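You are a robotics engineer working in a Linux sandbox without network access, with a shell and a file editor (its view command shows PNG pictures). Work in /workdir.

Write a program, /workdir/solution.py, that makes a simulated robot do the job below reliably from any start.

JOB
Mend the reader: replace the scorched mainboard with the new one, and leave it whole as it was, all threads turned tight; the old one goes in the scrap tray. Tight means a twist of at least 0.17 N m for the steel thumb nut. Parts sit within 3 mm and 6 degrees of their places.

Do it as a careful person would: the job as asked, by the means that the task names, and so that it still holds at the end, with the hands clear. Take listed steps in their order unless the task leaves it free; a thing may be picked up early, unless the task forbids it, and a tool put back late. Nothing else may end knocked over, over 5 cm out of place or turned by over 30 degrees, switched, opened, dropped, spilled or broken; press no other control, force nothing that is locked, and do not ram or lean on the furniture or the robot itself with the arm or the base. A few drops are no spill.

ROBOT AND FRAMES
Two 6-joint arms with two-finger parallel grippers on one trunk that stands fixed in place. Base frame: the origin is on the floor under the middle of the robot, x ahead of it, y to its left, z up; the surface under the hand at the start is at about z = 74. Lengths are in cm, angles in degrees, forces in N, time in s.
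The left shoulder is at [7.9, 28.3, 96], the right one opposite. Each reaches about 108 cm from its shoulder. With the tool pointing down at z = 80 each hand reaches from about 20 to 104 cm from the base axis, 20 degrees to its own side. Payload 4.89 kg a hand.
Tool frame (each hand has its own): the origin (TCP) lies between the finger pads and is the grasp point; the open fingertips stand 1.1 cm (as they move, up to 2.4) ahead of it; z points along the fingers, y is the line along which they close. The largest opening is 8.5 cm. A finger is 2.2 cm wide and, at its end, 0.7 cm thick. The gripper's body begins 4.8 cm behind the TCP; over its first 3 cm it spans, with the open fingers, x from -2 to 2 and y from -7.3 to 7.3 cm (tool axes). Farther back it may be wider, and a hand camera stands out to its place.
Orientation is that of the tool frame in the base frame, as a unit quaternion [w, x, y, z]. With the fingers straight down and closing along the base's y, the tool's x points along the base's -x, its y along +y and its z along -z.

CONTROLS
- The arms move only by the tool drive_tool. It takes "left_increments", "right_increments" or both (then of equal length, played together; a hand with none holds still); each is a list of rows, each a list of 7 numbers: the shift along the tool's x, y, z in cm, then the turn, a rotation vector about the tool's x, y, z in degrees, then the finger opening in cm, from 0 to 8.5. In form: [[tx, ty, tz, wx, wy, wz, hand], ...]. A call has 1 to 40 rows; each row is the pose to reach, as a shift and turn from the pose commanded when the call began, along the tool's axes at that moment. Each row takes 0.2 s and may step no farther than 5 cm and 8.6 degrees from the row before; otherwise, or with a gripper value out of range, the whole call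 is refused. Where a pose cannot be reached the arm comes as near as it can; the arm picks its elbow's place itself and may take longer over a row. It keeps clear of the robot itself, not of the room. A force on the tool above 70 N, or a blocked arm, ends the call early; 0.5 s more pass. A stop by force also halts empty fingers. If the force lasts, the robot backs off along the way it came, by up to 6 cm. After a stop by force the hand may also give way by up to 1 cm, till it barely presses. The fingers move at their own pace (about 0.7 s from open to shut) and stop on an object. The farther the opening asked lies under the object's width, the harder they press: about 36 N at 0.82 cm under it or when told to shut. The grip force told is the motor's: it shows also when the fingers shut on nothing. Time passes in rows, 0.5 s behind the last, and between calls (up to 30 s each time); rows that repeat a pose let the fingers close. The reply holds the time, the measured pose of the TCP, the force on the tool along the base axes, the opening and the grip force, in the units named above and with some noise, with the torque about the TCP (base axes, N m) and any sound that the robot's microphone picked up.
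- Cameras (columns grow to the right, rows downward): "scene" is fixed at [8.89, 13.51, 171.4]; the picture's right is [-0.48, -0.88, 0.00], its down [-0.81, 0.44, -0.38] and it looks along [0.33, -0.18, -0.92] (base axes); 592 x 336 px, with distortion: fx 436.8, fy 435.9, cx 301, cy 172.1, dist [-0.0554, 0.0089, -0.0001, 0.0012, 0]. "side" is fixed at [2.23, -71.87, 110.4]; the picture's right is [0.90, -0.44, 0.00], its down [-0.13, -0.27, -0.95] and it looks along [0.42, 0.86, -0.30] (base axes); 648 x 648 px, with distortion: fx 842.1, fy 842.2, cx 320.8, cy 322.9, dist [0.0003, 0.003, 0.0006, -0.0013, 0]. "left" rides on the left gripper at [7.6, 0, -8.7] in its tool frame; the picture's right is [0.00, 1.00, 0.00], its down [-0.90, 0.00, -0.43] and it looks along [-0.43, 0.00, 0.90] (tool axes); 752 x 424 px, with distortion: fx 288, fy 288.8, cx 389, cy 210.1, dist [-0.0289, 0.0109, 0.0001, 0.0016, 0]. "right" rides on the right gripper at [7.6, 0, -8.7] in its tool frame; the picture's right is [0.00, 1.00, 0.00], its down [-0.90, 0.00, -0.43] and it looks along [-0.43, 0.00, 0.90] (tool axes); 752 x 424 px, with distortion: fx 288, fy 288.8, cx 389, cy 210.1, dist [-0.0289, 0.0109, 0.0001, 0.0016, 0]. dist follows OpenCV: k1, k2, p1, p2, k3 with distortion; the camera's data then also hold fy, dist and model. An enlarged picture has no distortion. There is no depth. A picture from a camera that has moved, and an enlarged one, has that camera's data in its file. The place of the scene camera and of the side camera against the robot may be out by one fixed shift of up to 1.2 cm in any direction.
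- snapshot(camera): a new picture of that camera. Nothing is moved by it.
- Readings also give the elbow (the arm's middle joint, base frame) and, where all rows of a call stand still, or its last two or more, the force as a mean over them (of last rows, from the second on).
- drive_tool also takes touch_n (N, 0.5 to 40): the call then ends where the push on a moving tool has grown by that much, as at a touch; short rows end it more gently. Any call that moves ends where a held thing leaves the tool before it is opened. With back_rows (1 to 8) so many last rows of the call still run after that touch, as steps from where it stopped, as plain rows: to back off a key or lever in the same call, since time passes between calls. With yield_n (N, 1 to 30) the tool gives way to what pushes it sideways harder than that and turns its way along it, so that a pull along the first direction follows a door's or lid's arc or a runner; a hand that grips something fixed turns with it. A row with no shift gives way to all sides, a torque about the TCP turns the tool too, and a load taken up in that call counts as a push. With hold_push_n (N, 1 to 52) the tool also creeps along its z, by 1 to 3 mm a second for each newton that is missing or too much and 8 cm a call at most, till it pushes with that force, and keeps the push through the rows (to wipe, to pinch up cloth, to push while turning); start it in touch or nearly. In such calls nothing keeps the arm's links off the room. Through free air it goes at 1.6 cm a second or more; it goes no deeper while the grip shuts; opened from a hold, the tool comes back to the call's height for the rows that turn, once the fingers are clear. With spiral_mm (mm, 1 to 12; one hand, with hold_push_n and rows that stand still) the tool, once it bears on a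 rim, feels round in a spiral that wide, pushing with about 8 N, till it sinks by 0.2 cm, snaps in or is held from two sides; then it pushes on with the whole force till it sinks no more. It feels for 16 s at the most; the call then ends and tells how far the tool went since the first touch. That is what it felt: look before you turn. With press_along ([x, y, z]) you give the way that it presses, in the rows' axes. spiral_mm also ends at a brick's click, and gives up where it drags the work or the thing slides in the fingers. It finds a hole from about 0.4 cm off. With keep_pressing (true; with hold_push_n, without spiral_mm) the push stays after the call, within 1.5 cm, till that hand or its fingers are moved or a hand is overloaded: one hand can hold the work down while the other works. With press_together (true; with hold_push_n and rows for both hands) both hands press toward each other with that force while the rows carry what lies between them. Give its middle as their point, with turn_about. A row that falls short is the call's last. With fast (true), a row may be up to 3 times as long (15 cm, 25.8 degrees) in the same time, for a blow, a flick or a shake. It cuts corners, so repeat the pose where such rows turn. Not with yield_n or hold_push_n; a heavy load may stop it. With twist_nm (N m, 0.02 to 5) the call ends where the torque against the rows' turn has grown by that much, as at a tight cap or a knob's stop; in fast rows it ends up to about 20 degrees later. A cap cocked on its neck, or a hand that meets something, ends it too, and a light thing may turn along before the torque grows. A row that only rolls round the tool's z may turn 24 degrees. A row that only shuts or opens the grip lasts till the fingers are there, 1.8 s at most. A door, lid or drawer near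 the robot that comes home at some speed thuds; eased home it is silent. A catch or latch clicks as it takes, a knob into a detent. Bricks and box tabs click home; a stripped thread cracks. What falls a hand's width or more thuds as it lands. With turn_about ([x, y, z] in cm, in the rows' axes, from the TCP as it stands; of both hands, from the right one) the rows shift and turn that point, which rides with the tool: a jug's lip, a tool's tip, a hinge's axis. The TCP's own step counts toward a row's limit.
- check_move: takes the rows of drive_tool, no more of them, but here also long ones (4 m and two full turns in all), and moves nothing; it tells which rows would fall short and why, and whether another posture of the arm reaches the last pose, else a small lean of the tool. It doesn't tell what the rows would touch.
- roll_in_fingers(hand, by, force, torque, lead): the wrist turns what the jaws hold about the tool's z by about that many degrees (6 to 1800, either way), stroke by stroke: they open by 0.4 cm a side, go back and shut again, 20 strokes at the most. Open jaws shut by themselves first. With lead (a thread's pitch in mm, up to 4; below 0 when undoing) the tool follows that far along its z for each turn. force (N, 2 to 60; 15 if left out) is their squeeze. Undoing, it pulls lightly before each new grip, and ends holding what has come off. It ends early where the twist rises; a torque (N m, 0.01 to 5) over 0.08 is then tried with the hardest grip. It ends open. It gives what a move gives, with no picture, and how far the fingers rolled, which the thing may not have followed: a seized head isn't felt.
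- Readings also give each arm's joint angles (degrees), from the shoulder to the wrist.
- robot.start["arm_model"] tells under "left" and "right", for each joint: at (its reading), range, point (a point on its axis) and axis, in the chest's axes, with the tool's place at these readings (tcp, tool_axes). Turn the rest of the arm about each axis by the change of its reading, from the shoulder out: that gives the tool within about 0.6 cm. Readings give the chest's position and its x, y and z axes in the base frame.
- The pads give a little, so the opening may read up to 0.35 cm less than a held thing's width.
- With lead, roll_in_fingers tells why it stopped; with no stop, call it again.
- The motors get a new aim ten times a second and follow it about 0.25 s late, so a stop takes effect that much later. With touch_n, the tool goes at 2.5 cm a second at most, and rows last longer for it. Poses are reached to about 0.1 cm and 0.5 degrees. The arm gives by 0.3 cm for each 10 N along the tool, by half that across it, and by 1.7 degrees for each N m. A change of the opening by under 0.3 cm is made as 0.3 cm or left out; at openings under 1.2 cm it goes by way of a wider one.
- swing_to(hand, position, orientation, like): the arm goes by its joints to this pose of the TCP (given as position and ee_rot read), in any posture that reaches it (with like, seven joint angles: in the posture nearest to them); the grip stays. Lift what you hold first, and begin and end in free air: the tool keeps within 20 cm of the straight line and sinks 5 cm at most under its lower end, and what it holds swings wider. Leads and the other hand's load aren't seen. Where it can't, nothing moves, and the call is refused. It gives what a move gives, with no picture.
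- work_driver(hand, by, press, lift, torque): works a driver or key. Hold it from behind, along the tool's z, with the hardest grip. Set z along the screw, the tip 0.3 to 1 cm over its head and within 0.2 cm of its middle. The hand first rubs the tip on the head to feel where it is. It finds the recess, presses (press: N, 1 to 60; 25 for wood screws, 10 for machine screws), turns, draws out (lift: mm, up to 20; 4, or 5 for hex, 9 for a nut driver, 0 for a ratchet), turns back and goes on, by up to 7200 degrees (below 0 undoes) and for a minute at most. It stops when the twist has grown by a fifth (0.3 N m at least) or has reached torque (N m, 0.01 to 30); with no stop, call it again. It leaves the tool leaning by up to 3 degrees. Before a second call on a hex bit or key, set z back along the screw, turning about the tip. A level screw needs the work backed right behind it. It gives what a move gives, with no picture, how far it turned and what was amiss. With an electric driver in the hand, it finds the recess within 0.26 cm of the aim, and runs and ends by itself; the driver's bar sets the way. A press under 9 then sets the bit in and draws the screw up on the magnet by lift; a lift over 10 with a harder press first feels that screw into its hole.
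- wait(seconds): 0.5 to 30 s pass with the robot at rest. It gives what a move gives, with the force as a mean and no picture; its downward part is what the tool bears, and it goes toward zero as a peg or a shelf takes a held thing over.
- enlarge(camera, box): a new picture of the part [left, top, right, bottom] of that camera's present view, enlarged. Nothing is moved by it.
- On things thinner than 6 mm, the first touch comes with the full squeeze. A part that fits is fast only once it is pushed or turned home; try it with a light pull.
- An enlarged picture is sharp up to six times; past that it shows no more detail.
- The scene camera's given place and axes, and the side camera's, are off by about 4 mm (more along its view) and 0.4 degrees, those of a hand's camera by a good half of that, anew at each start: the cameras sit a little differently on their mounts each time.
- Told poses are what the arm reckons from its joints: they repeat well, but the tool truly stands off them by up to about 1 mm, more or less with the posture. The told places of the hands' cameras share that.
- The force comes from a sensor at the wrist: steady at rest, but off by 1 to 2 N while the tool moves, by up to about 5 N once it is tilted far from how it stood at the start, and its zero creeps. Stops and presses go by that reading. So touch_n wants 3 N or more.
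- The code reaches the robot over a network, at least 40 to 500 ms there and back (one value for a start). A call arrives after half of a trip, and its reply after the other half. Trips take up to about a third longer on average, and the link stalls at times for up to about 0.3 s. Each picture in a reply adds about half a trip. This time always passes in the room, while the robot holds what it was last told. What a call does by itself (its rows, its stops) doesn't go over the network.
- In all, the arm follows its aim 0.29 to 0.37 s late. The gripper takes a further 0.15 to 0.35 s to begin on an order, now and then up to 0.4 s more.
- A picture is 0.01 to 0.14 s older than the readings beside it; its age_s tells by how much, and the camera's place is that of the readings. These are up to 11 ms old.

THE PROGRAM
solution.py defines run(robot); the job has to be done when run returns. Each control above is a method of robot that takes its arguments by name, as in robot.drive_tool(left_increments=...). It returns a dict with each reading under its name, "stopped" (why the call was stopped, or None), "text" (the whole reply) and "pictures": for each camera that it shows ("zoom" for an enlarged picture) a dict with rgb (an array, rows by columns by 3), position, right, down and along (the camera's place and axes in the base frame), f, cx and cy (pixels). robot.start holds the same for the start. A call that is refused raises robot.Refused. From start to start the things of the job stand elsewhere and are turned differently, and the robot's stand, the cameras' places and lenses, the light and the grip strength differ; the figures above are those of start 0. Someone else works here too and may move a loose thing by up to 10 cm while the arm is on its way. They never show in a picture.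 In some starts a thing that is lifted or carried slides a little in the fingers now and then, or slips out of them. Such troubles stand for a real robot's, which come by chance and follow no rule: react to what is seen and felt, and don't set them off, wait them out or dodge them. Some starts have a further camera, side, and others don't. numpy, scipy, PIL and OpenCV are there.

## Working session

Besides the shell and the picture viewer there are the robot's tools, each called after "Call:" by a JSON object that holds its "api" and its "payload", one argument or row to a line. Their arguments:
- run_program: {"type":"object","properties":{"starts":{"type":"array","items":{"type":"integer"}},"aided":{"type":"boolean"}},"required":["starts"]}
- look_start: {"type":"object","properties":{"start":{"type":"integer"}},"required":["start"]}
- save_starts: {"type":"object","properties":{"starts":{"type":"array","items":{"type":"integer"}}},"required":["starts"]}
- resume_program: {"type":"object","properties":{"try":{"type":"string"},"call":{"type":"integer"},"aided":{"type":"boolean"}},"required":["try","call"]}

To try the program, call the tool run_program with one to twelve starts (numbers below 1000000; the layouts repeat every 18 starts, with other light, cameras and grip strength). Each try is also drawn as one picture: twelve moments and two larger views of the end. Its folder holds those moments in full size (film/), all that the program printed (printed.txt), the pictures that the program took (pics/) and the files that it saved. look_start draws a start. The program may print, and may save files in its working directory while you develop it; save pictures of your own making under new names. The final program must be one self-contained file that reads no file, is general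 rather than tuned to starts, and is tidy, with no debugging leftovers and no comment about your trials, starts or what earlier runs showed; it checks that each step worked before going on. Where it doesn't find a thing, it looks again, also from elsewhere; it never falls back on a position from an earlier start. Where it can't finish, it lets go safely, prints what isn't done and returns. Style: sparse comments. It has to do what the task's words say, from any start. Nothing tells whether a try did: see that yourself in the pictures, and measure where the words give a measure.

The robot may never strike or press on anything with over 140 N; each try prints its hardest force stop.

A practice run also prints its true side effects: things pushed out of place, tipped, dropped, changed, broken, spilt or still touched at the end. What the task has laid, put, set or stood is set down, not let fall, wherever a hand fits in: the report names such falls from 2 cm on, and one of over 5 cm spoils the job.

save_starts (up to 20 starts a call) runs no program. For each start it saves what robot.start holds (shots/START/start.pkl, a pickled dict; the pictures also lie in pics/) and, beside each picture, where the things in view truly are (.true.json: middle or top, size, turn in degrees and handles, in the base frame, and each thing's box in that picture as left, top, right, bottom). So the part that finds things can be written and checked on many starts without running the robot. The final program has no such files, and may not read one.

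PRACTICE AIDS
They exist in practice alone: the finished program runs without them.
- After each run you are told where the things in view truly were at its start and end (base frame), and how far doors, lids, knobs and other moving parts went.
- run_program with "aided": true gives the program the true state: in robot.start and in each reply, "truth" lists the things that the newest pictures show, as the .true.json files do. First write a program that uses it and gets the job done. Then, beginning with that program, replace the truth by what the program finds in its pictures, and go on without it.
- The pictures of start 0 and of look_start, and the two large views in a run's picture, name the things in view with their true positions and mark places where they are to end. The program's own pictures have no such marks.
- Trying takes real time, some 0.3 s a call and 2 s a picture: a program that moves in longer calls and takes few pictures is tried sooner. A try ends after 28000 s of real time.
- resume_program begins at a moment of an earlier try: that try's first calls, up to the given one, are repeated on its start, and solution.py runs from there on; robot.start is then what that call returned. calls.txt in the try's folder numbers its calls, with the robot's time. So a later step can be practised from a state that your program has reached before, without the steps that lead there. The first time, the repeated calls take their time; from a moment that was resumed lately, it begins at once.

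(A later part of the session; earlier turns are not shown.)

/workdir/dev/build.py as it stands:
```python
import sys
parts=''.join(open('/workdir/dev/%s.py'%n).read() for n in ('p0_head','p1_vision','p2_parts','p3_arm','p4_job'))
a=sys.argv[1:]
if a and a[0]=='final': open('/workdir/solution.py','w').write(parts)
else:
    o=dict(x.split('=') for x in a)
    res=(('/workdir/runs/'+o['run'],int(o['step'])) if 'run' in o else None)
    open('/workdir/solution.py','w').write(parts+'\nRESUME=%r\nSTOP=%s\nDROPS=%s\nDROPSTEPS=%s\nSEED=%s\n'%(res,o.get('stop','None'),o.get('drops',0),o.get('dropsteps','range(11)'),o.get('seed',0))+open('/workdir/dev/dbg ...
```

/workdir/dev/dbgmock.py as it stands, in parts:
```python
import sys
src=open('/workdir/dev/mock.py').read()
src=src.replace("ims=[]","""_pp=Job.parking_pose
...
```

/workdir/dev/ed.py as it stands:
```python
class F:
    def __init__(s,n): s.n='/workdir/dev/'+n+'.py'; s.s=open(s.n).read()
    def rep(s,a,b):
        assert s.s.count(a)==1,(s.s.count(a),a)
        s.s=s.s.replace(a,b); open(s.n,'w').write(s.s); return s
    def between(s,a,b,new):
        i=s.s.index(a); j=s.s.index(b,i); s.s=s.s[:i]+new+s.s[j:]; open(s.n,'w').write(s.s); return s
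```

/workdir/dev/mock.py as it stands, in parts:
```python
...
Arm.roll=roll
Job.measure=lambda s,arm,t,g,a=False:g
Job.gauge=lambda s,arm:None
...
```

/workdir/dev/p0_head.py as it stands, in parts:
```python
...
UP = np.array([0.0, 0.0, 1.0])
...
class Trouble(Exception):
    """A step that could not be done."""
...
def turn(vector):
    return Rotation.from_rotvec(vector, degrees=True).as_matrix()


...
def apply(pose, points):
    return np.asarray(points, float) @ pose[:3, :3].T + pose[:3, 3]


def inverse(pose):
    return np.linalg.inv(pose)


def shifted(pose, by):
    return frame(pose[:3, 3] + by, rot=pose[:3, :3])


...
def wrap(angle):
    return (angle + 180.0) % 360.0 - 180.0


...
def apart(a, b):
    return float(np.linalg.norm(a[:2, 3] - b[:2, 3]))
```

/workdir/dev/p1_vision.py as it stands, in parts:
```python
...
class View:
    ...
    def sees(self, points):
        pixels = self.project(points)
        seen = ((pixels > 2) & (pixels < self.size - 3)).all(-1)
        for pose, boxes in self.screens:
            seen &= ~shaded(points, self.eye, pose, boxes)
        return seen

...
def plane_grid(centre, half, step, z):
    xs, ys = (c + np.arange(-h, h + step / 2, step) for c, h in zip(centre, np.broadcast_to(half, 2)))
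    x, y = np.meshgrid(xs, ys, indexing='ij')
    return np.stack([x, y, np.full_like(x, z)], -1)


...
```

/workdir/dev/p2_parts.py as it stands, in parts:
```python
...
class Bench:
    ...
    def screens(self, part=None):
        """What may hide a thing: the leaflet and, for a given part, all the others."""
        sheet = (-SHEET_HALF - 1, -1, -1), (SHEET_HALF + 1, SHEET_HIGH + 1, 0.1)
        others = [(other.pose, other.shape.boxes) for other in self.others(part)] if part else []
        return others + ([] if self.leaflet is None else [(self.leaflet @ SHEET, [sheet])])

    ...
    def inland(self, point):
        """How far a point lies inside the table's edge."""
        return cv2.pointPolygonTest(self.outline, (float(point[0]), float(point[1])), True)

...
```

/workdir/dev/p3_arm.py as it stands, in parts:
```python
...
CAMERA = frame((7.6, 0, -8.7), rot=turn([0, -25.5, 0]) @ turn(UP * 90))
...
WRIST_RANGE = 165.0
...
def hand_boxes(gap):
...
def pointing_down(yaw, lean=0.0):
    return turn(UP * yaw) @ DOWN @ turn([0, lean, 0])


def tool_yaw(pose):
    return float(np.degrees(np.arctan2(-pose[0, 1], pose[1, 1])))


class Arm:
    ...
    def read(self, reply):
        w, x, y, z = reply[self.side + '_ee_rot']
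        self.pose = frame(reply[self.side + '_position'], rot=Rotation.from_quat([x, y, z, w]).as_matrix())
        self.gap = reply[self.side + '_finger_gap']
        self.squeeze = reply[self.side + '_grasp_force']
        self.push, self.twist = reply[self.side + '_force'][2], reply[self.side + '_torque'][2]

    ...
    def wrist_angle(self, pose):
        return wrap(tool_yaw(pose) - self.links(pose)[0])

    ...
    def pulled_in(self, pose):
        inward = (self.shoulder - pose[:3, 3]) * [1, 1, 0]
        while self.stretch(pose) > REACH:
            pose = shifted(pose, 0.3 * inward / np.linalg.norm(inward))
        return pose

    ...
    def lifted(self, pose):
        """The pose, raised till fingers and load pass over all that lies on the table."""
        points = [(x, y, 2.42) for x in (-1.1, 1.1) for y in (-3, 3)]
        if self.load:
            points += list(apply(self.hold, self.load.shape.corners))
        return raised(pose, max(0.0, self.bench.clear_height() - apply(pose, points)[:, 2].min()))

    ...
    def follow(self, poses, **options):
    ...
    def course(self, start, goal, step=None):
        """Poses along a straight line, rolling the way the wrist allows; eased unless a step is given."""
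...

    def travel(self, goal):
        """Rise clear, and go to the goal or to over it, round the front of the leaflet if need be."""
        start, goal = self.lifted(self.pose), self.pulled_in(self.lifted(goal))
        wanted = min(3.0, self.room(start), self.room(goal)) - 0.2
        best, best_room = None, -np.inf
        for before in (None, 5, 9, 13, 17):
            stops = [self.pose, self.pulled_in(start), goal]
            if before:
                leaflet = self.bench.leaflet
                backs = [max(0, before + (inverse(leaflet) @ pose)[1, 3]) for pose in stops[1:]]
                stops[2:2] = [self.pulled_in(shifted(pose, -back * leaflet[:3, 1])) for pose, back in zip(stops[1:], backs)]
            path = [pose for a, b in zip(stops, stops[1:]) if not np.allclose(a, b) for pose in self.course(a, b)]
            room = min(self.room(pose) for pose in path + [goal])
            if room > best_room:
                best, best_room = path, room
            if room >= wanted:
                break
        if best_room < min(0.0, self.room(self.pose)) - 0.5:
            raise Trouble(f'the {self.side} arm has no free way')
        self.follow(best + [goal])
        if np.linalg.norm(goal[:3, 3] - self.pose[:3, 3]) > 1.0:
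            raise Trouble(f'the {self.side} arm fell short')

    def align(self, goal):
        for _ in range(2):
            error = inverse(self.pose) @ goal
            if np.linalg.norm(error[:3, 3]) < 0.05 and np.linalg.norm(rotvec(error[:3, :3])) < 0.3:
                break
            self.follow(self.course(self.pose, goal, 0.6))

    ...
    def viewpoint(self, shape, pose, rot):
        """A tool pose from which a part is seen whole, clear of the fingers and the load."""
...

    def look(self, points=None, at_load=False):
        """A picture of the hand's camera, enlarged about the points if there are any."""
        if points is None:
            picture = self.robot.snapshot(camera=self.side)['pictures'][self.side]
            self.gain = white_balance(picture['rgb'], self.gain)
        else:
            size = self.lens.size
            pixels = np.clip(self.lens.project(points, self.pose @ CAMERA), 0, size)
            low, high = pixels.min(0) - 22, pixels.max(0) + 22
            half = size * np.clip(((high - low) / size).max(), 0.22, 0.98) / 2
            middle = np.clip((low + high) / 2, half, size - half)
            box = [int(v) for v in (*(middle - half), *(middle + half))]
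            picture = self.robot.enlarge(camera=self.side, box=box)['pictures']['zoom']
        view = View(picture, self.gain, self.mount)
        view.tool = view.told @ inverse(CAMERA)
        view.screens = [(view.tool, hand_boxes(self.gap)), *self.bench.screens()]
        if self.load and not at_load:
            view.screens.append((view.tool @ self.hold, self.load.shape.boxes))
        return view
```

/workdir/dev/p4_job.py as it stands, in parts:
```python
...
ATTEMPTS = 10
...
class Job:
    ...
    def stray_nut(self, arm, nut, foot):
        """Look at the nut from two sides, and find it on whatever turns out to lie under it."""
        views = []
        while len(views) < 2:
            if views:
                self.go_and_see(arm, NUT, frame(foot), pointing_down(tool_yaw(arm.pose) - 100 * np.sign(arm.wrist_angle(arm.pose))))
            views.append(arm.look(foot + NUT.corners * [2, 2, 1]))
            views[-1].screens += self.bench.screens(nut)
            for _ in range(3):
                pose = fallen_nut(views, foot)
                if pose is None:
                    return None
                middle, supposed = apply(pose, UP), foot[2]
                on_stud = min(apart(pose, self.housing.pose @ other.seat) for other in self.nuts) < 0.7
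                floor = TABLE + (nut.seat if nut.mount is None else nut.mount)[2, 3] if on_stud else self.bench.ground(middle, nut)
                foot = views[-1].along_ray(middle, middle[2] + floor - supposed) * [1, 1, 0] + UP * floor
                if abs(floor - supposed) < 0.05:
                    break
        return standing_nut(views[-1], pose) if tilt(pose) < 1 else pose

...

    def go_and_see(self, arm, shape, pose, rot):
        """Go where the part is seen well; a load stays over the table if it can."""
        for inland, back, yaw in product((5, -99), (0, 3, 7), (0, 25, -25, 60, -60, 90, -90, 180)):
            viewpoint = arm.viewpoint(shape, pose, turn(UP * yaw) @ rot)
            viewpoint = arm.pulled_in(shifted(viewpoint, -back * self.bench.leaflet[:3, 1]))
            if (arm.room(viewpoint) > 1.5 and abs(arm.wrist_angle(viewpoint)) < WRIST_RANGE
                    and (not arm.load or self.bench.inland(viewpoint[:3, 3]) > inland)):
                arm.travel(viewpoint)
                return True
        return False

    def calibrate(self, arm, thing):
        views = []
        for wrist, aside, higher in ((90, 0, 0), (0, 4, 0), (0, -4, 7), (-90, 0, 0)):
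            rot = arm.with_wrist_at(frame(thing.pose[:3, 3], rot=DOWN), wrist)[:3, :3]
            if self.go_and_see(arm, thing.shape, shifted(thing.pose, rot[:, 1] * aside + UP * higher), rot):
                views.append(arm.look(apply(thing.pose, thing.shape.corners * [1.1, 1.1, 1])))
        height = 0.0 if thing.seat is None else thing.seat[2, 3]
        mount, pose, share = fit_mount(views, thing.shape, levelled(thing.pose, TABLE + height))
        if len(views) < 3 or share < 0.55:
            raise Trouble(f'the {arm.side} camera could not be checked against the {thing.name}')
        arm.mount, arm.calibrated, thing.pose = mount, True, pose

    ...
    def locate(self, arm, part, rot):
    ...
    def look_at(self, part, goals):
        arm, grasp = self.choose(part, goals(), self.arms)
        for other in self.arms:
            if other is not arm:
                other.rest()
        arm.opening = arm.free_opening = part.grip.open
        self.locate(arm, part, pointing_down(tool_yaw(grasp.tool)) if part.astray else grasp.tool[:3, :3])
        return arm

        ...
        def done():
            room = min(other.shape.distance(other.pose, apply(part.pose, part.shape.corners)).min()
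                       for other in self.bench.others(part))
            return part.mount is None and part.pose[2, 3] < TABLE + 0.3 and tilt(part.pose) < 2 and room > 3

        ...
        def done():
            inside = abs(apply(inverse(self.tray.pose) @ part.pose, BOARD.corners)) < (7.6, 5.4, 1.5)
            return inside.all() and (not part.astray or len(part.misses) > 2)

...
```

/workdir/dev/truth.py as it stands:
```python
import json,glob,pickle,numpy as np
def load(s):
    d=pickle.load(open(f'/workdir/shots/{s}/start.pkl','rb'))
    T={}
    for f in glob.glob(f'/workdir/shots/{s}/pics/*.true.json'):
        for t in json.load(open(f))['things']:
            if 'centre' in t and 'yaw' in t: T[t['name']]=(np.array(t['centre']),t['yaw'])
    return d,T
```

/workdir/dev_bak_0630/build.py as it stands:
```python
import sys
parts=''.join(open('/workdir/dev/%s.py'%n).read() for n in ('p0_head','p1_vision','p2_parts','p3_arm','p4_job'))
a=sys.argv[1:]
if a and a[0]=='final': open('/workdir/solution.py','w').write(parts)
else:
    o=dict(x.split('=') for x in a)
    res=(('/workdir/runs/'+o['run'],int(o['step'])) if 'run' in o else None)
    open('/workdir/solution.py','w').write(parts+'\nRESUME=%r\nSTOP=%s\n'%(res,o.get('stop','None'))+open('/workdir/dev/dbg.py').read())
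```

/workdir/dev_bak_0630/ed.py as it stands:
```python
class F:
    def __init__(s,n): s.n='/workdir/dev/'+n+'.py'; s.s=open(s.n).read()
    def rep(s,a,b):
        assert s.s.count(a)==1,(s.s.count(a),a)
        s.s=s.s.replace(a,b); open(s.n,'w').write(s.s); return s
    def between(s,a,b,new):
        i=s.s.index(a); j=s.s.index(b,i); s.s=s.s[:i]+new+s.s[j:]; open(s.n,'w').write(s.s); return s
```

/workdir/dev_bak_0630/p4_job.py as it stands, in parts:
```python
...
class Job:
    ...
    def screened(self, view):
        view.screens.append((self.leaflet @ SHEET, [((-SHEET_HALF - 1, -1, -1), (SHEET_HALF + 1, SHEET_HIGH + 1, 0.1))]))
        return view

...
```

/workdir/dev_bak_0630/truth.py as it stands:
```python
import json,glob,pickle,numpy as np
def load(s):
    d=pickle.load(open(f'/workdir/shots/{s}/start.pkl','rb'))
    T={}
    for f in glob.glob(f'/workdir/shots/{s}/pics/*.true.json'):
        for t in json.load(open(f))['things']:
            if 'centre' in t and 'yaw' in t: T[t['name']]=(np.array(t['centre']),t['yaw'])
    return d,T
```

```bash
cd /workdir/runs; grep -v "refine" 020_start65/log.txt | sed -n '/===== 6/,/===== 7/p' | cut -c1-175 | grep -v "pick right"; grep -v "refine" 020_start66/log.txt | sed -n '/===== 8/,/===== 9/p' | cut -c1-175 | grep -v "pick left" | head -40
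```

```text
[ 161  393.0] ===== 6 fit the new board
[ 161  393.0] fit new board
[ 161  393.0] choose new board  
[ 161  393.0]    -> right  [ 98.86 -21.45  76.94] w-107 t24 width 5.60 cost 3.0 crowd 0.0 sink 0.00 stretch 79.6 room 2.5
[ 161  393.0] find right new board 
[ 162  396.1]     r 11  [ 85.9  -27.14  83.84] w-17 t24.2 gap 6.81 0.0 F [-0.5, -0.6, 0.3] T [0.0, -0.11, -0.06]  
[ 162  396.1] measure right new board  
[ 163  396.1]    -> new board None from (99.30 -20.10 75.40 y-108.0 t0.0) 
[ 164  396.1]       search 14 74.0 (85.70 -20.10 74.00 y0.0 t0.0) 0.12 (85.70 -16.50 74.00 y0.0 t0.0) 0.11 (85.70 -23.70 74.00 y0.0 t0.0) 0.11
[ 164  396.1]       search 14 76.0 (85.70 -20.70 76.00 y0.0 t0.0) 0.12 (85.70 -16.50 76.00 y0.0 t0.0) 0.12 (85.70 -24.30 76.00 y0.0 t0.0) 0.11
[ 164  396.1]       search 14 78.0 (85.90 -21.30 78.00 y0.0 t0.0) 0.10 (85.30 -9.30 78.00 y-42.0 t0.0) 0.10 (85.90 -17.50 78.00 y0.0 t0.0) 0.10
[ 165  400.9]     r 8  [ 82.94 -27.78  95.79] w-17 t24.3 gap 6.81 0.0 F [-0.6, 0.0, -0.5] T [-0.05, -0.08, -0.04]  
[ 166  400.9]       search 26 74.0 (75.70 -20.00 74.00 y180.0 t0.0) 0.69 (78.70 3.40 74.00 y54.0 t0.0) 0.34 (80.50 -18.80 74.00 y180.0 t0.0) 0.34
[ 166  400.9]       search 26 76.0 (76.30 -20.60 76.00 y180.0 t0.0) 0.63 (78.40 1.30 76.00 y54.0 t0.0) 0.35 (80.50 -19.10 76.00 y180.0 t0.0) 0.32
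[ 166  400.9]       search 26 78.0 (76.30 -20.90 78.00 y180.0 t0.0) 0.57 (78.40 -0.20 78.00 y54.0 t0.0) 0.33 (80.50 -3.20 78.00 y-30.0 t0.0) 0.30
[ 166  400.9] TROUBLE in find the right arm has no free way
[ 166  400.9] withdraw
[ 167  406.5]     l 1  [ 40.13  40.09 102.11] w-20 t0.2 gap 3.81 0.1 F [-0.2, 0.2, -0.3] T [-0.03, -0.01, -0.02]  
[ 168  407.5]     r 1  [ 82.93 -27.78  95.78] w-17 t24.3 gap 6.81 0.1 F [-0.6, 0.4, -0.3] T [-0.11, -0.09, -0.02]  
[ 168  407.5] choose new board  
[ 168  407.5]    -> right  [ 98.86 -21.45  76.94] w-107 t24 width 5.60 cost 3.0 crowd 0.0 sink 0.00 stretch 79.6 room 2.5
[ 168  407.5] find right new board 
[ 169  413.2]     r 24  [ 94.91 -25.27  88.18] w-110 t0.1 gap 6.81 0.0 F [-0.3, 0.4, 0.3] T [-0.07, -0.04, 0.01]  
[ 169  413.2] measure right new board  
[ 170  413.2]    -> new board (98.64 -20.06 75.40 y-105.7 t0.0) from (99.30 -20.10 75.40 y-108.0 t0.0) anyhow
[ 170  413.2] reach_round right new board 
[ 170  413.2] choose new board  
[ 170  413.2]    -> right  [ 98.33 -21.17  77.03] w-106 t16 width 5.60 cost 2.0 crowd 0.7 sink 0.00 stretch 80.8 room 5.3
[ 171  415.8]     r 6  [ 97.47 -21.35  88.33] w-106 t15.9 gap 6.81 0.0 F [-0.1, 0.2, -0.1] T [-0.05, -0.02, 0.0]  
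[ 172  420.8]     r 21 {'touch_n': 5} [ 98.29 -21.11  79.63] w-106 t16.2 gap 6.81 0.1 F [0.0, 0.4, -0.1] T [-0.05, -0.01, 0.0]  
[ 172  420.8] measure right new board 
[ 173  420.8]    -> new board (98.64 -20.07 75.40 y-105.7 t0.0) from (98.64 -20.06 75.40 y-105.7 t0.0) 
[ 174  422.4]     r 2  [ 98.34 -21.21  79.63] w-106 t16.2 gap 6.81 0.1 F [0.3, 0.8, -0.6] T [-0.1, 0.04, 0.0]  
[ 175  425.6]     r 12 {'touch_n': 5} [ 98.3  -21.18  77.05] w-106 t15.8 gap 6.81 0.1 F [-0.3, 0.7, -0.3] T [-0.09, -0.06, -0.02]  
[ 176  427.1]     r 1  [ 98.31 -21.19  77.11] w-106 t15.5 gap 5.61 22.6 F [-0.2, -0.1, 1.1] T [0.0, -0.02, 0.0]  
[ 177  431.2]     r 16 {'touch_n': 7} [ 98.31 -21.2   82.66] w-106 t15.5 gap 5.61 22.2 F [-0.5, 0.3, -0.3] T [-0.05, -0.08, -0.03]  
[ 177  431.2] find right housing 
[ 178  434.9]     r 15  [75.73 -2.26 82.6 ] w-139 t15.7 gap 5.61 22.9 F [0.4, 0.6, -0.6] T [-0.08, 0.04, 0.0]  
[ 178  434.9] measure right housing  
[ 179  434.9]    -> housing (78.17 1.52 74.00 y58.0 t0.0) from (78.14 1.56 74.00 y58.0 t0.0) 
[ 179  434.9] gauge right
[ 180  434.9]    -> hold change [ 0.   -0.    0.08] [-0.   0.1 -0. ]
[ 180  434.9] insert right 
[ 180  434.9]    -> tool [77.54  0.54 77.23]
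[ 181  437.5]     r 6  [77.53  0.45 82.74] w-141 t15.2 gap 5.61 22.6 F [-0.2, 0.6, -0.9] T [-0.08, -0.05, -0.02]  
[ 182  438.8]     r 2  [77.6   0.61 82.78] w-141 t15.5 gap 5.61 22.0 F [-0.8, 1.0, -0.9] T [-0.12, -0.14, -0.05]  
[ 183  439.9]     r 2  [77.52  0.49 82.71] w-140 t15.6 gap 5.61 22.5 F [-0.2, 0.6, -0.6] T [-0.09, -0.02, -0.02]  
[ 184  448.9]     r 40 {'touch_n': 5} [77.54  0.52 77.29] w-140 t15.6 gap 5.61 23.0 F [-0.1, 0.8, 0.3] T [-0.1, -0.03, 0.0] stopped in row 40 (right hand): the force on the to
[ 185  450.3]     r 1  [77.54  0.52 77.29] w-140 t15.6 gap 6.81 0.0 F [0.0, 0.5, -0.8] T [-0.05, -0.04, 0.0]  
[ 186  452.1]     r 5  [77.51  0.63 82.73] w-141 t15.3 gap 6.81 0.0 F [0.0, 0.4, -0.7] T [-0.04, -0.02, -0.03]  
[ 186  452.1] withdraw
[ 187  453.1]     l 1  [ 40.13  40.09 102.11] w-20 t0.2 gap 3.81 0.1 F [-0.4, 0.3, -0.1] T [-0.05, -0.04, -0.03]  
[ 188  454.5]     r 3  [77.52  0.63 82.72] w-141 t15.3 gap 6.81 0.1 F [0.1, 0.4, -0.2] T [-0.06, 0.0, -0.02]  
[ 188  454.5] choose new board  
[ 188  454.5]    -> right  [77.85  1.01 77.31] w-144 t0 width 5.60 cost 0.0 crowd 0.0 sink 0.00 stretch 72.9 room 12.3
[ 188  454.5] find right housing 
[ 189  456.7]     r 7  [77.03 -0.38 84.  ] w-143 t0.3 gap 6.81 0.0 F [0.1, -0.2, 0.0] T [0.01, 0.03, 0.0]  
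[ 189  456.7] measure right housing  
[ 190  456.7]    -> housing (78.18 1.52 74.00 y58.0 t0.0) from (78.17 1.52 74.00 y58.0 t0.0) 
[ 190  456.7] measure right new board 
[ 191  456.7]    -> new board (78.17 1.49 75.60 y-121.8 t0.0) from (78.18 1.52 75.60 y-122.0 t0.0) 
[ 192  458.5] ===== 7 fit the clamp bar
[ 208  469.2] ===== 8 fit the cover
[ 208  469.2] fit cover
[ 208  469.2] choose cover  
[ 208  469.2]    -> left  [67.   35.   78.44] w-30 t0 width 4.80 cost 0.0 crowd 0.0 sink 0.00 stretch 50.4 room 6.2
[ 208  469.2] find left cover 
[ 209  474.1]     l 21  [70.86 33.37 84.17] w-28 t0.1 gap 6.28 0.0 F [-0.1, 0.4, 1.0] T [-0.06, -0.01, -0.01]  
[ 209  474.1] measure left cover  
[ 210  474.1]    -> cover (66.95 35.03 74.00 y66.0 t0.0) from (67.00 35.00 74.00 y66.0 t0.0) 
[ 210  474.1] reach_round left cover 
[ 210  474.1] choose cover  
[ 210  474.1]    -> left  [66.95 35.03 78.44] w-30 t0 width 4.80 cost 0.0 crowd 0.0 sink 0.00 stretch 50.3 room 6.2
[ 211  475.9]     l 4  [66.9  35.01 82.46] w-30 t0.2 gap 6.28 0.1 F [-0.4, -0.2, 0.9] T [0.04, -0.05, -0.01]  
[ 212  477.6]     l 5 {'touch_n': 5} [67.01 35.05 80.79] w-30 t0.6 gap 6.28 0.1 F [-0.2, -0.9, 1.1] T [0.12, -0.02, -0.01]  
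[ 212  477.6] measure left cover 
[ 213  477.6]    -> cover None from (66.95 35.03 74.00 y66.0 t0.0) 
[ 213  477.6] TROUBLE in reach_round the cover is no longer where it was
[ 213  477.6] TROUBLE in pick the cover is no longer where it was
[ 213  477.6] TROUBLE in pick the cover is no longer where it was
[ 213  477.6] withdraw
[ 214  479.7]     l 3  [67.   35.06 82.57] w-30 t0.7 gap 6.28 0.0 F [-0.1, 0.5, 1.1] T [-0.08, 0.02, -0.02]  
[ 215  480.6]     r 1  [ 42.05 -27.01 102.21] w-2 t0.0 gap 6.8 0.0 F [0.2, 0.3, 0.0] T [-0.03, 0.03, -0.03]  
[ 215  480.6] choose cover  
[ 215  480.6]    -> left  [66.95 35.03 78.44] w-30 t0 width 4.80 cost 0.0 crowd 0.0 sink 0.00 stretch 50.3 room 6.2
[ 215  480.6] find left cover 
[ 216  482.0]     l 4  [70.68 33.37 83.98] w-28 t0.3 gap 6.28 0.1 F [-0.8, 0.5, 0.5] T [-0.08, -0.11, -0.01]  
[ 216  482.0] measure left cover  
[ 217  482.0]    -> cover None from (66.95 35.03 74.00 y66.0 t0.0) 
[ 218  482.0]       search 14 74.0 (75.75 38.43 74.00 y66.0 t0.0) 0.72 (71.55 30.03 74.00 y60.0 t0.0) 0.37 (69.15 42.03 74.00 y60.0 t0.0) 0.31
[ 218  482.0]       search 14 76.0 (74.85 38.43 76.00 y66.0 t0.0) 0.70 (70.05 30.63 76.00 y54.0 t0.0) 0.36 (67.95 40.83 76.00 y66.0 t0.0) 0.29
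[ 218  482.0]       search 14 78.0 (73.95 38.13 78.00 y66.0 t0.0) 0.56 (68.55 31.23 78.00 y48.0 t0.0) 0.34 (67.05 40.53 78.00 y72.0 t0.0) 0.26
[ 219  486.3]     l 9  [80.11 36.51 88.13] w-30 t0.3 gap 6.28 0.1 F [-1.3, 0.2, 0.7] T [-0.05, -0.17, -0.02]  
[ 219  486.3] measure left cover  
[ 220  486.3]    -> cover (76.17 38.43 74.00 y66.3 t0.0) from (75.75 38.43 74.00 y66.0 t0.0) anyhow
[ 220  486.3] reach_round left cover 
[ 220  486.3] choose cover  
[ 220  486.3]    -> left  [76.17 38.43 78.45] w-32 t0 width 4.80 cost 0.0 crowd 0.0 sink 0.00 stretch 59.3 room 3.2
[ 221  488.5]     l 6  [76.14 38.49 88.12] w-32 t0.3 gap 6.28 0.0 F [-0.3, -1.1, 1.7] T [0.16, -0.03, -0.02]  
[ 222  492.7]     l 18 {'touch_n': 5} [76.17 38.47 80.83] w-32 t0.3 gap 6.28 0.0 F [-0.4, -0.6, 1.6] T [0.09, -0.03, 0.03]  
[ 222  492.7] measure left cover 
[ 223  492.7]    -> cover (76.19 38.47 74.00 y66.4 t0.0) from (76.17 38.43 74.00 y66.3 t0.0) 
```

```bash
cd /workdir/dev; python - <<'E'
from ed import F
F('p3_arm').between("    def travel(self, goal):","    def align(",'''    def route(self, goal):
        """A path that rises clear and ends at the goal or over it, round the front of the leaflet if need be."""
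        start, goal = self.lifted(self.pose), self.pulled_in(self.lifted(goal))
        wanted = min(3.0, self.room(start), self.room(goal)) - 0.2
        best, best_room = None, min(0.0, self.room(self.pose)) - 0.5
        for before in (None, 5, 9, 13, 17):
            stops = [self.pose, self.pulled_in(start), goal]
            if before:
                leaflet = self.bench.leaflet
                backs = [max(0, before + (inverse(leaflet) @ pose)[1, 3]) for pose in stops[1:]]
                stops[2:2] = [self.pulled_in(shifted(pose, -back * leaflet[:3, 1])) for pose, back in zip(stops[1:], backs)]
            path = [pose for a, b in zip(stops, stops[1:]) if not np.allclose(a, b) for pose in self.course(a, b)] + [goal]
            room = min(self.room(pose) for pose in path)
            if room > best_room:
                best, best_room = path, room
            if room >= wanted:
                break
        return best

    def travel(self, goal):
        path = self.route(goal)
        if path is None:
            raise Trouble(f'the {self.side} arm has no free way')
        self.follow(path)
        if np.linalg.norm(path[-1][:3, 3] - self.pose[:3, 3]) > 1.0:
            raise Trouble(f'the {self.side} arm fell short')

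''').between("    def look(self, points","        if points is None:",'''    def screens(self, tool, gap, load):
        held = [(tool @ self.hold, load.shape.boxes)] if load else []
        return [(tool, hand_boxes(gap)), *held, *self.bench.screens()]

    def go_and_see(self, shape, pose, rot):
        """Go where the part is seen well; a load stays over the table if it can."""
        points = apply(pose, plane_grid((0, 0), shape.size[:2], shape.size[1] / 2, shape.face))
        options = []
        for back, yaw in product((0, 3, 7), (0, 25, -25, 60, -60, 90, -90, 135, -135, 180)):
            tool = self.viewpoint(shape, pose, turn(UP * yaw) @ rot)
            tool = self.pulled_in(shifted(tool, -back * self.bench.leaflet[:3, 1]))
            if self.room(tool) > 1.5 and abs(self.wrist_angle(tool)) < WRIST_RANGE:
                self.lens.pose, self.lens.screens = tool @ CAMERA, self.screens(tool, self.opening, self.load)
                hidden = 1 - self.lens.sees(points).mean()
                off_table = self.load is not None and self.bench.inland(tool[:3, 3]) < 5
                options.append((abs(yaw) / 180 + back / 3 + 8 * max(0, hidden - 0.1) + 3 * off_table, hidden, tool))
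        for _, hidden, tool in sorted(options, key=lambda option: option[0]):
            if hidden < 0.6 and self.route(tool):
                self.travel(tool)
                return True
        return False

    def look(self, points=None, at_load=False):
        """A picture of the hand's camera, enlarged about the points if there are any."""
''').between("        view.screens = [(view.tool, hand_boxes","        return view","        view.screens = self.screens(view.tool, self.gap, None if at_load else self.load)\n")
f=F('p4_job').between("    def go_and_see(","    def calibrate(","")
f.s=f.s.replace("self.go_and_see(arm, ","arm.go_and_see(")
f.rep("self.locate(arm, part, pointing_down(tool_yaw(grasp.tool)) if part.astray else grasp.tool[:3, :3])","self.locate(arm, part, pointing_down(tool_yaw(grasp.tool)))")
E
grep -n "go_and_see" p4_job.py; sed -i "s/Job.measure=lambda s,arm,t,g,a=False:g/Job.measure=lambda s,arm,t,g,a=False:g/" mock.py;  (python mock.py 0 1 2 3 4 5 6 7 8 > m1.txt & python mock.py 9 10 11 12 13 14 15 16 17 > m2.txt; wait); cat m1.txt m2.txt
```

```text
133:                arm.go_and_see(NUT, frame(foot), pointing_down(tool_yaw(arm.pose) - 100 * np.sign(arm.wrist_angle(arm.pose))))
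200:            if not arm.go_and_see(thing.shape, guess, turned):
212:            if arm.go_and_see(thing.shape, shifted(thing.pose, rot[:, 1] * aside + UP * higher), rot):
429:            arm.go_and_see(part.shape, goal, (goal @ inverse(arm.hold))[:3, :3])
0 clock 628 room 2.8 stretch 70.4 w 160 cpu 11 nut:l0 nut:l0 cov:l0 bar:l0 boa:r0 boa:r0 bar:l0 cov:l0 nut:l0 nut:l0 nut:l0 nut:l0
1 clock 650 room 3.3 stretch 69.1 w 160 cpu 11 nut:l0 nut:l0 cov:l0 bar:l0 boa:r0 boa:r0 bar:l0 cov:l0 nut:l0 nut:l0 nut:l0 nut:l0
2 clock 639 room 2.8 stretch 63.1 w 163 cpu 11 nut:l0 nut:l0 cov:l0 bar:l0 boa:r0 boa:r0 bar:l0 cov:l0 nut:l0 nut:l0 nut:l0 nut:l0
3 clock 648 room 1.7 stretch 62.2 w 160 cpu 12 nut:l0 nut:l0 cov:l0 bar:l0 boa:r0 boa:r0 bar:l0 cov:l0 nut:l0 nut:l0 nut:l0 nut:l0
4 clock 643 room 4.2 stretch 60.3 w 160 cpu 11 nut:l0 nut:l0 cov:l0 bar:l0 boa:r0 boa:r0 bar:l0 cov:l0 nut:l0 nut:l0 nut:l0 nut:l0
5 clock 631 room 2.4 stretch 56.4 w 160 cpu 10 nut:l0 nut:l0 cov:l0 bar:l0 boa:r0 boa:r0 bar:l0 cov:l0 nut:l0 nut:l0 nut:l0 nut:l0
6 clock 647 room 3.1 stretch 76.8 w 160 cpu 10 nut:l0 nut:l0 cov:l0 bar:l0 boa:r0 boa:r0 bar:l0 cov:l0 nut:l0 nut:l0 nut:l0 nut:l0
7 clock 670 room 4.3 stretch 71.5 w 160 cpu 10 nut:l0 nut:l0 cov:l0 bar:l0 boa:r0 boa:r0 bar:l0 cov:l0 nut:l0 nut:l0 nut:l0 nut:l0
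8 clock 645 room 3.3 stretch 75.3 w 160 cpu 10 nut:l0 nut:l0 cov:l0 bar:l0 boa:r0 boa:r0 bar:l0 cov:l0 nut:l0 nut:l0 nut:l0 nut:l0
9 clock 674 room 2.8 stretch 73.0 w 161 cpu 11 nut:l0 nut:l0 cov:l0 bar:l0 boa:r0 boa:r0 bar:l0 cov:l0 nut:l0 nut:l0 nut:l0 nut:l0
10 clock 646 room 4.3 stretch 74.0 w 160 cpu 11 nut:l0 nut:l0 cov:l0 bar:l0 boa:r0 boa:r0 bar:l0 cov:l0 nut:l0 nut:l0 nut:l0 nut:l0
11 clock 674 room 1.9 stretch 81.1 w 164 cpu 11 nut:l0 nut:l0 cov:l0 bar:l0 boa:r0 boa:r16 bar:l0 cov:l0 nut:l0 nut:l0 nut:l0 nut:l0
12 clock 635 room 0.3 stretch 63.4 w 163 cpu 12 nut:l0 nut:l0 cov:l0 bar:l0 boa:r0 boa:r0 bar:l0 cov:l0 nut:l0 nut:l0 nut:l0 nut:l0
13 clock 639 room 1.0 stretch 58.7 w 164 cpu 11 nut:l0 nut:l0 cov:l0 bar:l0 boa:r0 boa:r0 bar:l0 cov:l0 nut:l0 nut:l0 nut:l0 nut:l0
14 clock 642 room 2.4 stretch 73.6 w 160 cpu 10 nut:l0 nut:l0 cov:l0 bar:l0 boa:r0 boa:r0 bar:l0 cov:l0 nut:l0 nut:l0 nut:l0 nut:l0
15 clock 687 room 4.3 stretch 81.2 w 163 cpu 11 nut:l0 nut:r0 cov:l0 bar:l0 boa:r0 boa:r0 bar:l0 cov:l0 nut:l0 nut:l0 nut:l12 nut:r0
16 clock 635 room 1.8 stretch 61.5 w 162 cpu 10 nut:l0 nut:l0 cov:l0 bar:l0 boa:r0 boa:r0 bar:l0 cov:l0 nut:l0 nut:l0 nut:l0 nut:l0
17 clock 637 room 1.3 stretch 79.8 w 160 cpu 10 nut:l0 nut:l0 cov:l0 bar:l0 boa:r0 boa:r0 bar:l0 cov:l0 nut:l0 nut:l0 nut:l0 nut:l0
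```

```bash
cd /workdir/dev; cat > t11.py <<'E'
import sys
src=open('/workdir/dev/mock.py').read()
src=src.replace("ims=[]","""_g=Arm.go_and_see
def g(s,shape,pose,rot):
    points = apply(pose, plane_grid((0, 0), shape.size[:2], shape.size[1] / 2, shape.face))
    def hid(tool):
        s.lens.pose, s.lens.screens = tool @ CAMERA, s.screens(tool, s.opening, s.load); return 1-s.lens.sees(points).mean()
    t0=s.pulled_in(s.viewpoint(shape,pose,rot)); r=_g(s,shape,pose,rot)
    print(shape.size,'load',s.load and s.load.name,'default hidden %.2f room %.1f inland %.0f'%(hid(t0),s.room(t0),s.bench.inland(t0[:3,3])),'chosen %.2f yaw %.0f'%(hid(s.pose),wrap(tool_yaw(s.pose)-tool_yaw(t0))),r)
    return r
Arm.go_and_see=g
ims=[]""")
exec(src)
E
python t11.py 7
```

```text
(7.5, 5.5, 3.6) load None default hidden 0.00 room 10.6 inland 27 chosen 0.00 yaw 0 True
(7.5, 5.5, 3.6) load None default hidden 0.13 room 11.6 inland 24 chosen 0.13 yaw -0 True
(7.5, 5.5, 3.6) load None default hidden 0.07 room 11.4 inland 27 chosen 0.07 yaw 0 True
(7.5, 5.5, 3.6) load None default hidden 0.07 room 16.5 inland 25 chosen 0.07 yaw 0 True
(7.5, 5.5, 3.6) load None default hidden 0.10 room 12.2 inland 23 chosen 0.10 yaw 0 True
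(1.2, 1.2, 1.5) load first thumb nut default hidden 0.00 room 13.7 inland 7 chosen 0.00 yaw 0 True
(7.5, 5.5, 3.6) load None default hidden 0.13 room 12.0 inland 23 chosen 0.13 yaw 0 True
(1.2, 1.2, 1.5) load second thumb nut default hidden 0.00 room 9.8 inland 2 chosen 0.00 yaw -60 True
(7.5, 5.5, 3.6) load None default hidden 0.00 room 10.6 inland 27 chosen 0.00 yaw 0 True
(7.5, 5.5, 3.6) load cover default hidden 0.60 room 5.5 inland 25 chosen 0.57 yaw -180 True
(7.5, 5.5, 5.4) load None default hidden 0.07 room 12.2 inland 22 chosen 0.07 yaw 0 True
(6.9, 1.3, 0.8) load clamp bar default hidden 0.77 room 20.8 inland 10 chosen 0.11 yaw -135 True
(7.5, 5.5, 5.4) load None default hidden 0.13 room 10.4 inland 24 chosen 0.07 yaw 25 True
(7.5, 5.5, 5.4) load None default hidden 0.03 room 12.0 inland 23 chosen 0.03 yaw 0 True
(7.5, 5.5, 5.4) load None default hidden 0.03 room 14.3 inland 22 chosen 0.03 yaw 0 True
(7.5, 5.5, 5.4) load None default hidden 0.03 room 13.7 inland 26 chosen 0.03 yaw 0 True
(7.5, 5.5, 5.4) load None default hidden 0.00 room 10.9 inland 24 chosen 0.00 yaw 0 True
(8.0, 5.75, 2.6) load scorched board default hidden 0.20 room 10.4 inland 16 chosen 0.20 yaw 0 True
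(4.2, 2.8, 1.05) load None default hidden 0.00 room 10.4 inland 16 chosen 0.00 yaw 0 True
(4.2, 2.8, 1.05) load None default hidden 0.00 room 8.1 inland 27 chosen 0.00 yaw 0 True
(7.5, 5.5, 5.4) load new board default hidden 0.43 room 9.8 inland 24 chosen 0.23 yaw 90 True
(7.5, 5.5, 5.4) load None default hidden 0.13 room 10.4 inland 24 chosen 0.07 yaw 25 True
(6.9, 1.3, 0.8) load None default hidden 0.00 room 20.8 inland 10 chosen 0.00 yaw 0 True
(7.5, 5.5, 5.4) load clamp bar default hidden 0.33 room 11.5 inland 22 chosen 0.17 yaw 90 True
(7.5, 5.5, 5.4) load None default hidden 0.07 room 12.2 inland 22 chosen 0.07 yaw 0 True
(7.5, 5.5, 3.6) load None default hidden 0.00 room 8.7 inland 25 chosen 0.00 yaw -0 True
(7.5, 5.5, 5.4) load cover default hidden 0.60 room 3.8 inland 27 chosen 0.53 yaw 135 True
(7.5, 5.5, 3.6) load None default hidden 0.00 room 10.6 inland 27 chosen 0.00 yaw 0 True
(1.2, 1.2, 1.5) load None default hidden 0.00 room 11.8 inland 13 chosen 0.00 yaw 0 True
(7.5, 5.5, 3.6) load first thumb nut default hidden 0.30 room 12.9 inland 24 chosen 0.07 yaw -25 True
(7.5, 5.5, 3.6) load None default hidden 0.00 room 10.6 inland 27 chosen 0.00 yaw 0 True
(7.5, 5.5, 3.6) load None default hidden 0.00 room 10.6 inland 27 chosen 0.00 yaw 0 True
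(1.2, 1.2, 1.5) load None default hidden 0.00 room 13.9 inland 4 chosen 0.00 yaw 0 True
(7.5, 5.5, 3.6) load second thumb nut default hidden 0.27 room 11.0 inland 23 chosen 0.07 yaw 135 True
(7.5, 5.5, 3.6) load None default hidden 0.00 room 10.6 inland 27 chosen 0.00 yaw 0 True
(7.5, 5.5, 3.6) load None default hidden 0.00 room 10.6 inland 27 chosen 0.00 yaw 0 True
7 clock 670 room 4.3 stretch 71.5 w 160 cpu 10 nut:l0 nut:l0 cov:l0 bar:l0 boa:r0 boa:r0 bar:l0 cov:l0 nut:l0 nut:l0 nut:l0 nut:l0
```

```bash
cd /workdir/dev; python - <<'E'
from ed import F
F('p3_arm').between("    def screens(self, tool","    def look(self",'''    def go_and_see(self, shape, pose, rot):
        """Go where the part is seen well; a load stays over the table if it can."""
        options = []
        for back, yaw in product((0, 3, 7), (0, 25, -25, 60, -60, 90, -90, 135, -135, 180)):
            ideal = self.viewpoint(shape, pose, turn(UP * yaw) @ rot)
            tool = self.pulled_in(shifted(ideal, -back * self.bench.leaflet[:3, 1]))
            if self.room(tool) > 1.5 and abs(self.wrist_angle(tool)) < WRIST_RANGE:
                off_table = self.load is not None and self.bench.inland(tool[:3, 3]) < 5
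                options.append((abs(yaw) / 180 + apart(tool, ideal) / 3 + 3 * off_table, tool))
        for _, tool in sorted(options, key=lambda option: option[0]):
            if self.route(tool):
                self.travel(tool)
                return True
        return False

''').rep("        view.screens = self.screens(view.tool, self.gap, None if at_load else self.load)\n","""        view.screens = [(view.tool, hand_boxes(self.gap)), *self.bench.screens()]
        if self.load and not at_load:
            view.screens.append((view.tool @ self.hold, self.load.shape.boxes))
""")
E
(python mock.py 0 1 2 3 4 5 6 7 8 > m1.txt & python mock.py 9 10 11 12 13 14 15 16 17 > m2.txt; wait); cat m1.txt m2.txt | cut -c1-60
```

```text
0 clock 613 room 2.8 stretch 70.5 w 160 cpu 11 nut:l0 nut:l0
1 clock 614 room 2.6 stretch 69.3 w 160 cpu 12 nut:l0 nut:l0
2 clock 600 room 3.4 stretch 63.1 w 160 cpu 12 nut:l0 nut:l0
3 clock 615 room 1.7 stretch 62.2 w 160 cpu 12 nut:l0 nut:l0
4 clock 606 room 3.8 stretch 60.3 w 160 cpu 11 nut:l0 nut:l0
5 clock 604 room 2.4 stretch 56.4 w 160 cpu 11 nut:l0 nut:l0
6 clock 609 room 1.6 stretch 77.4 w 160 cpu 11 nut:l0 nut:l0
7 clock 621 room 3.0 stretch 72.1 w 160 cpu 11 nut:l0 nut:l0
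8 clock 607 room 2.8 stretch 74.8 w 160 cpu 11 nut:l0 nut:l0
9 clock 629 room 2.8 stretch 73.0 w 161 cpu 11 nut:l0 nut:l0
10 clock 611 room 4.3 stretch 74.3 w 160 cpu 12 nut:l0 nut:l
11 clock 631 room 1.6 stretch 81.1 w 160 cpu 12 nut:l0 nut:l
12 clock 611 room 0.3 stretch 63.9 w 160 cpu 12 nut:l0 nut:l
13 clock 607 room 1.0 stretch 59.0 w 160 cpu 12 nut:l0 nut:l
14 clock 608 room 3.3 stretch 72.8 w 160 cpu 11 nut:l0 nut:l
15 clock 649 room 4.3 stretch 81.2 w 160 cpu 11 nut:l0 nut:r
16 clock 606 room 2.8 stretch 61.5 w 160 cpu 11 nut:l0 nut:l
17 clock 610 room 1.3 stretch 79.8 w 160 cpu 11 nut:l0 nut:l
```

View /workdir/m.png

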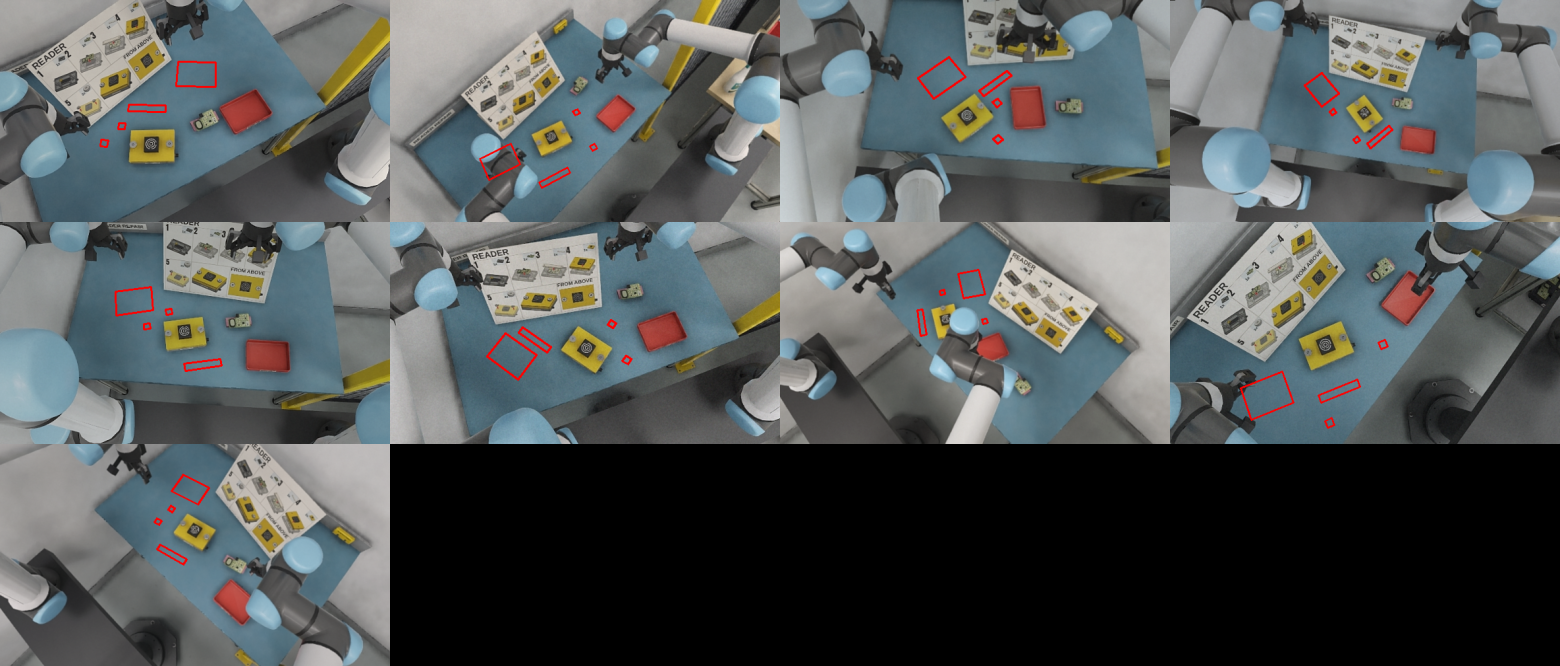

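```bash
cd /workdir/dev; python - <<'E'
from ed import F
F('p0_head').rep('''class Trouble(Exception):
    """A step that could not be done."""
''','''class Trouble(Exception):
    """Something went amiss, and the step is to be tried anew."""


class Failure(Exception):
    """A step could not be done."""
''')
F('p4_job').rep("""                if troubles == ATTEMPTS:
                    raise
""","""                if troubles == ATTEMPTS:
                    raise Failure(trouble)
""").rep("raise Trouble('the part did not stay where it was put')","raise Failure('the part did not stay where it was put')").rep("""    except Trouble as trouble:
        print(f'Stopped, as {trouble}.""","""    except Failure as failure:
        print(f'Stopped, as {failure}.""")
E
python build.py
```

```text
(no output)
```

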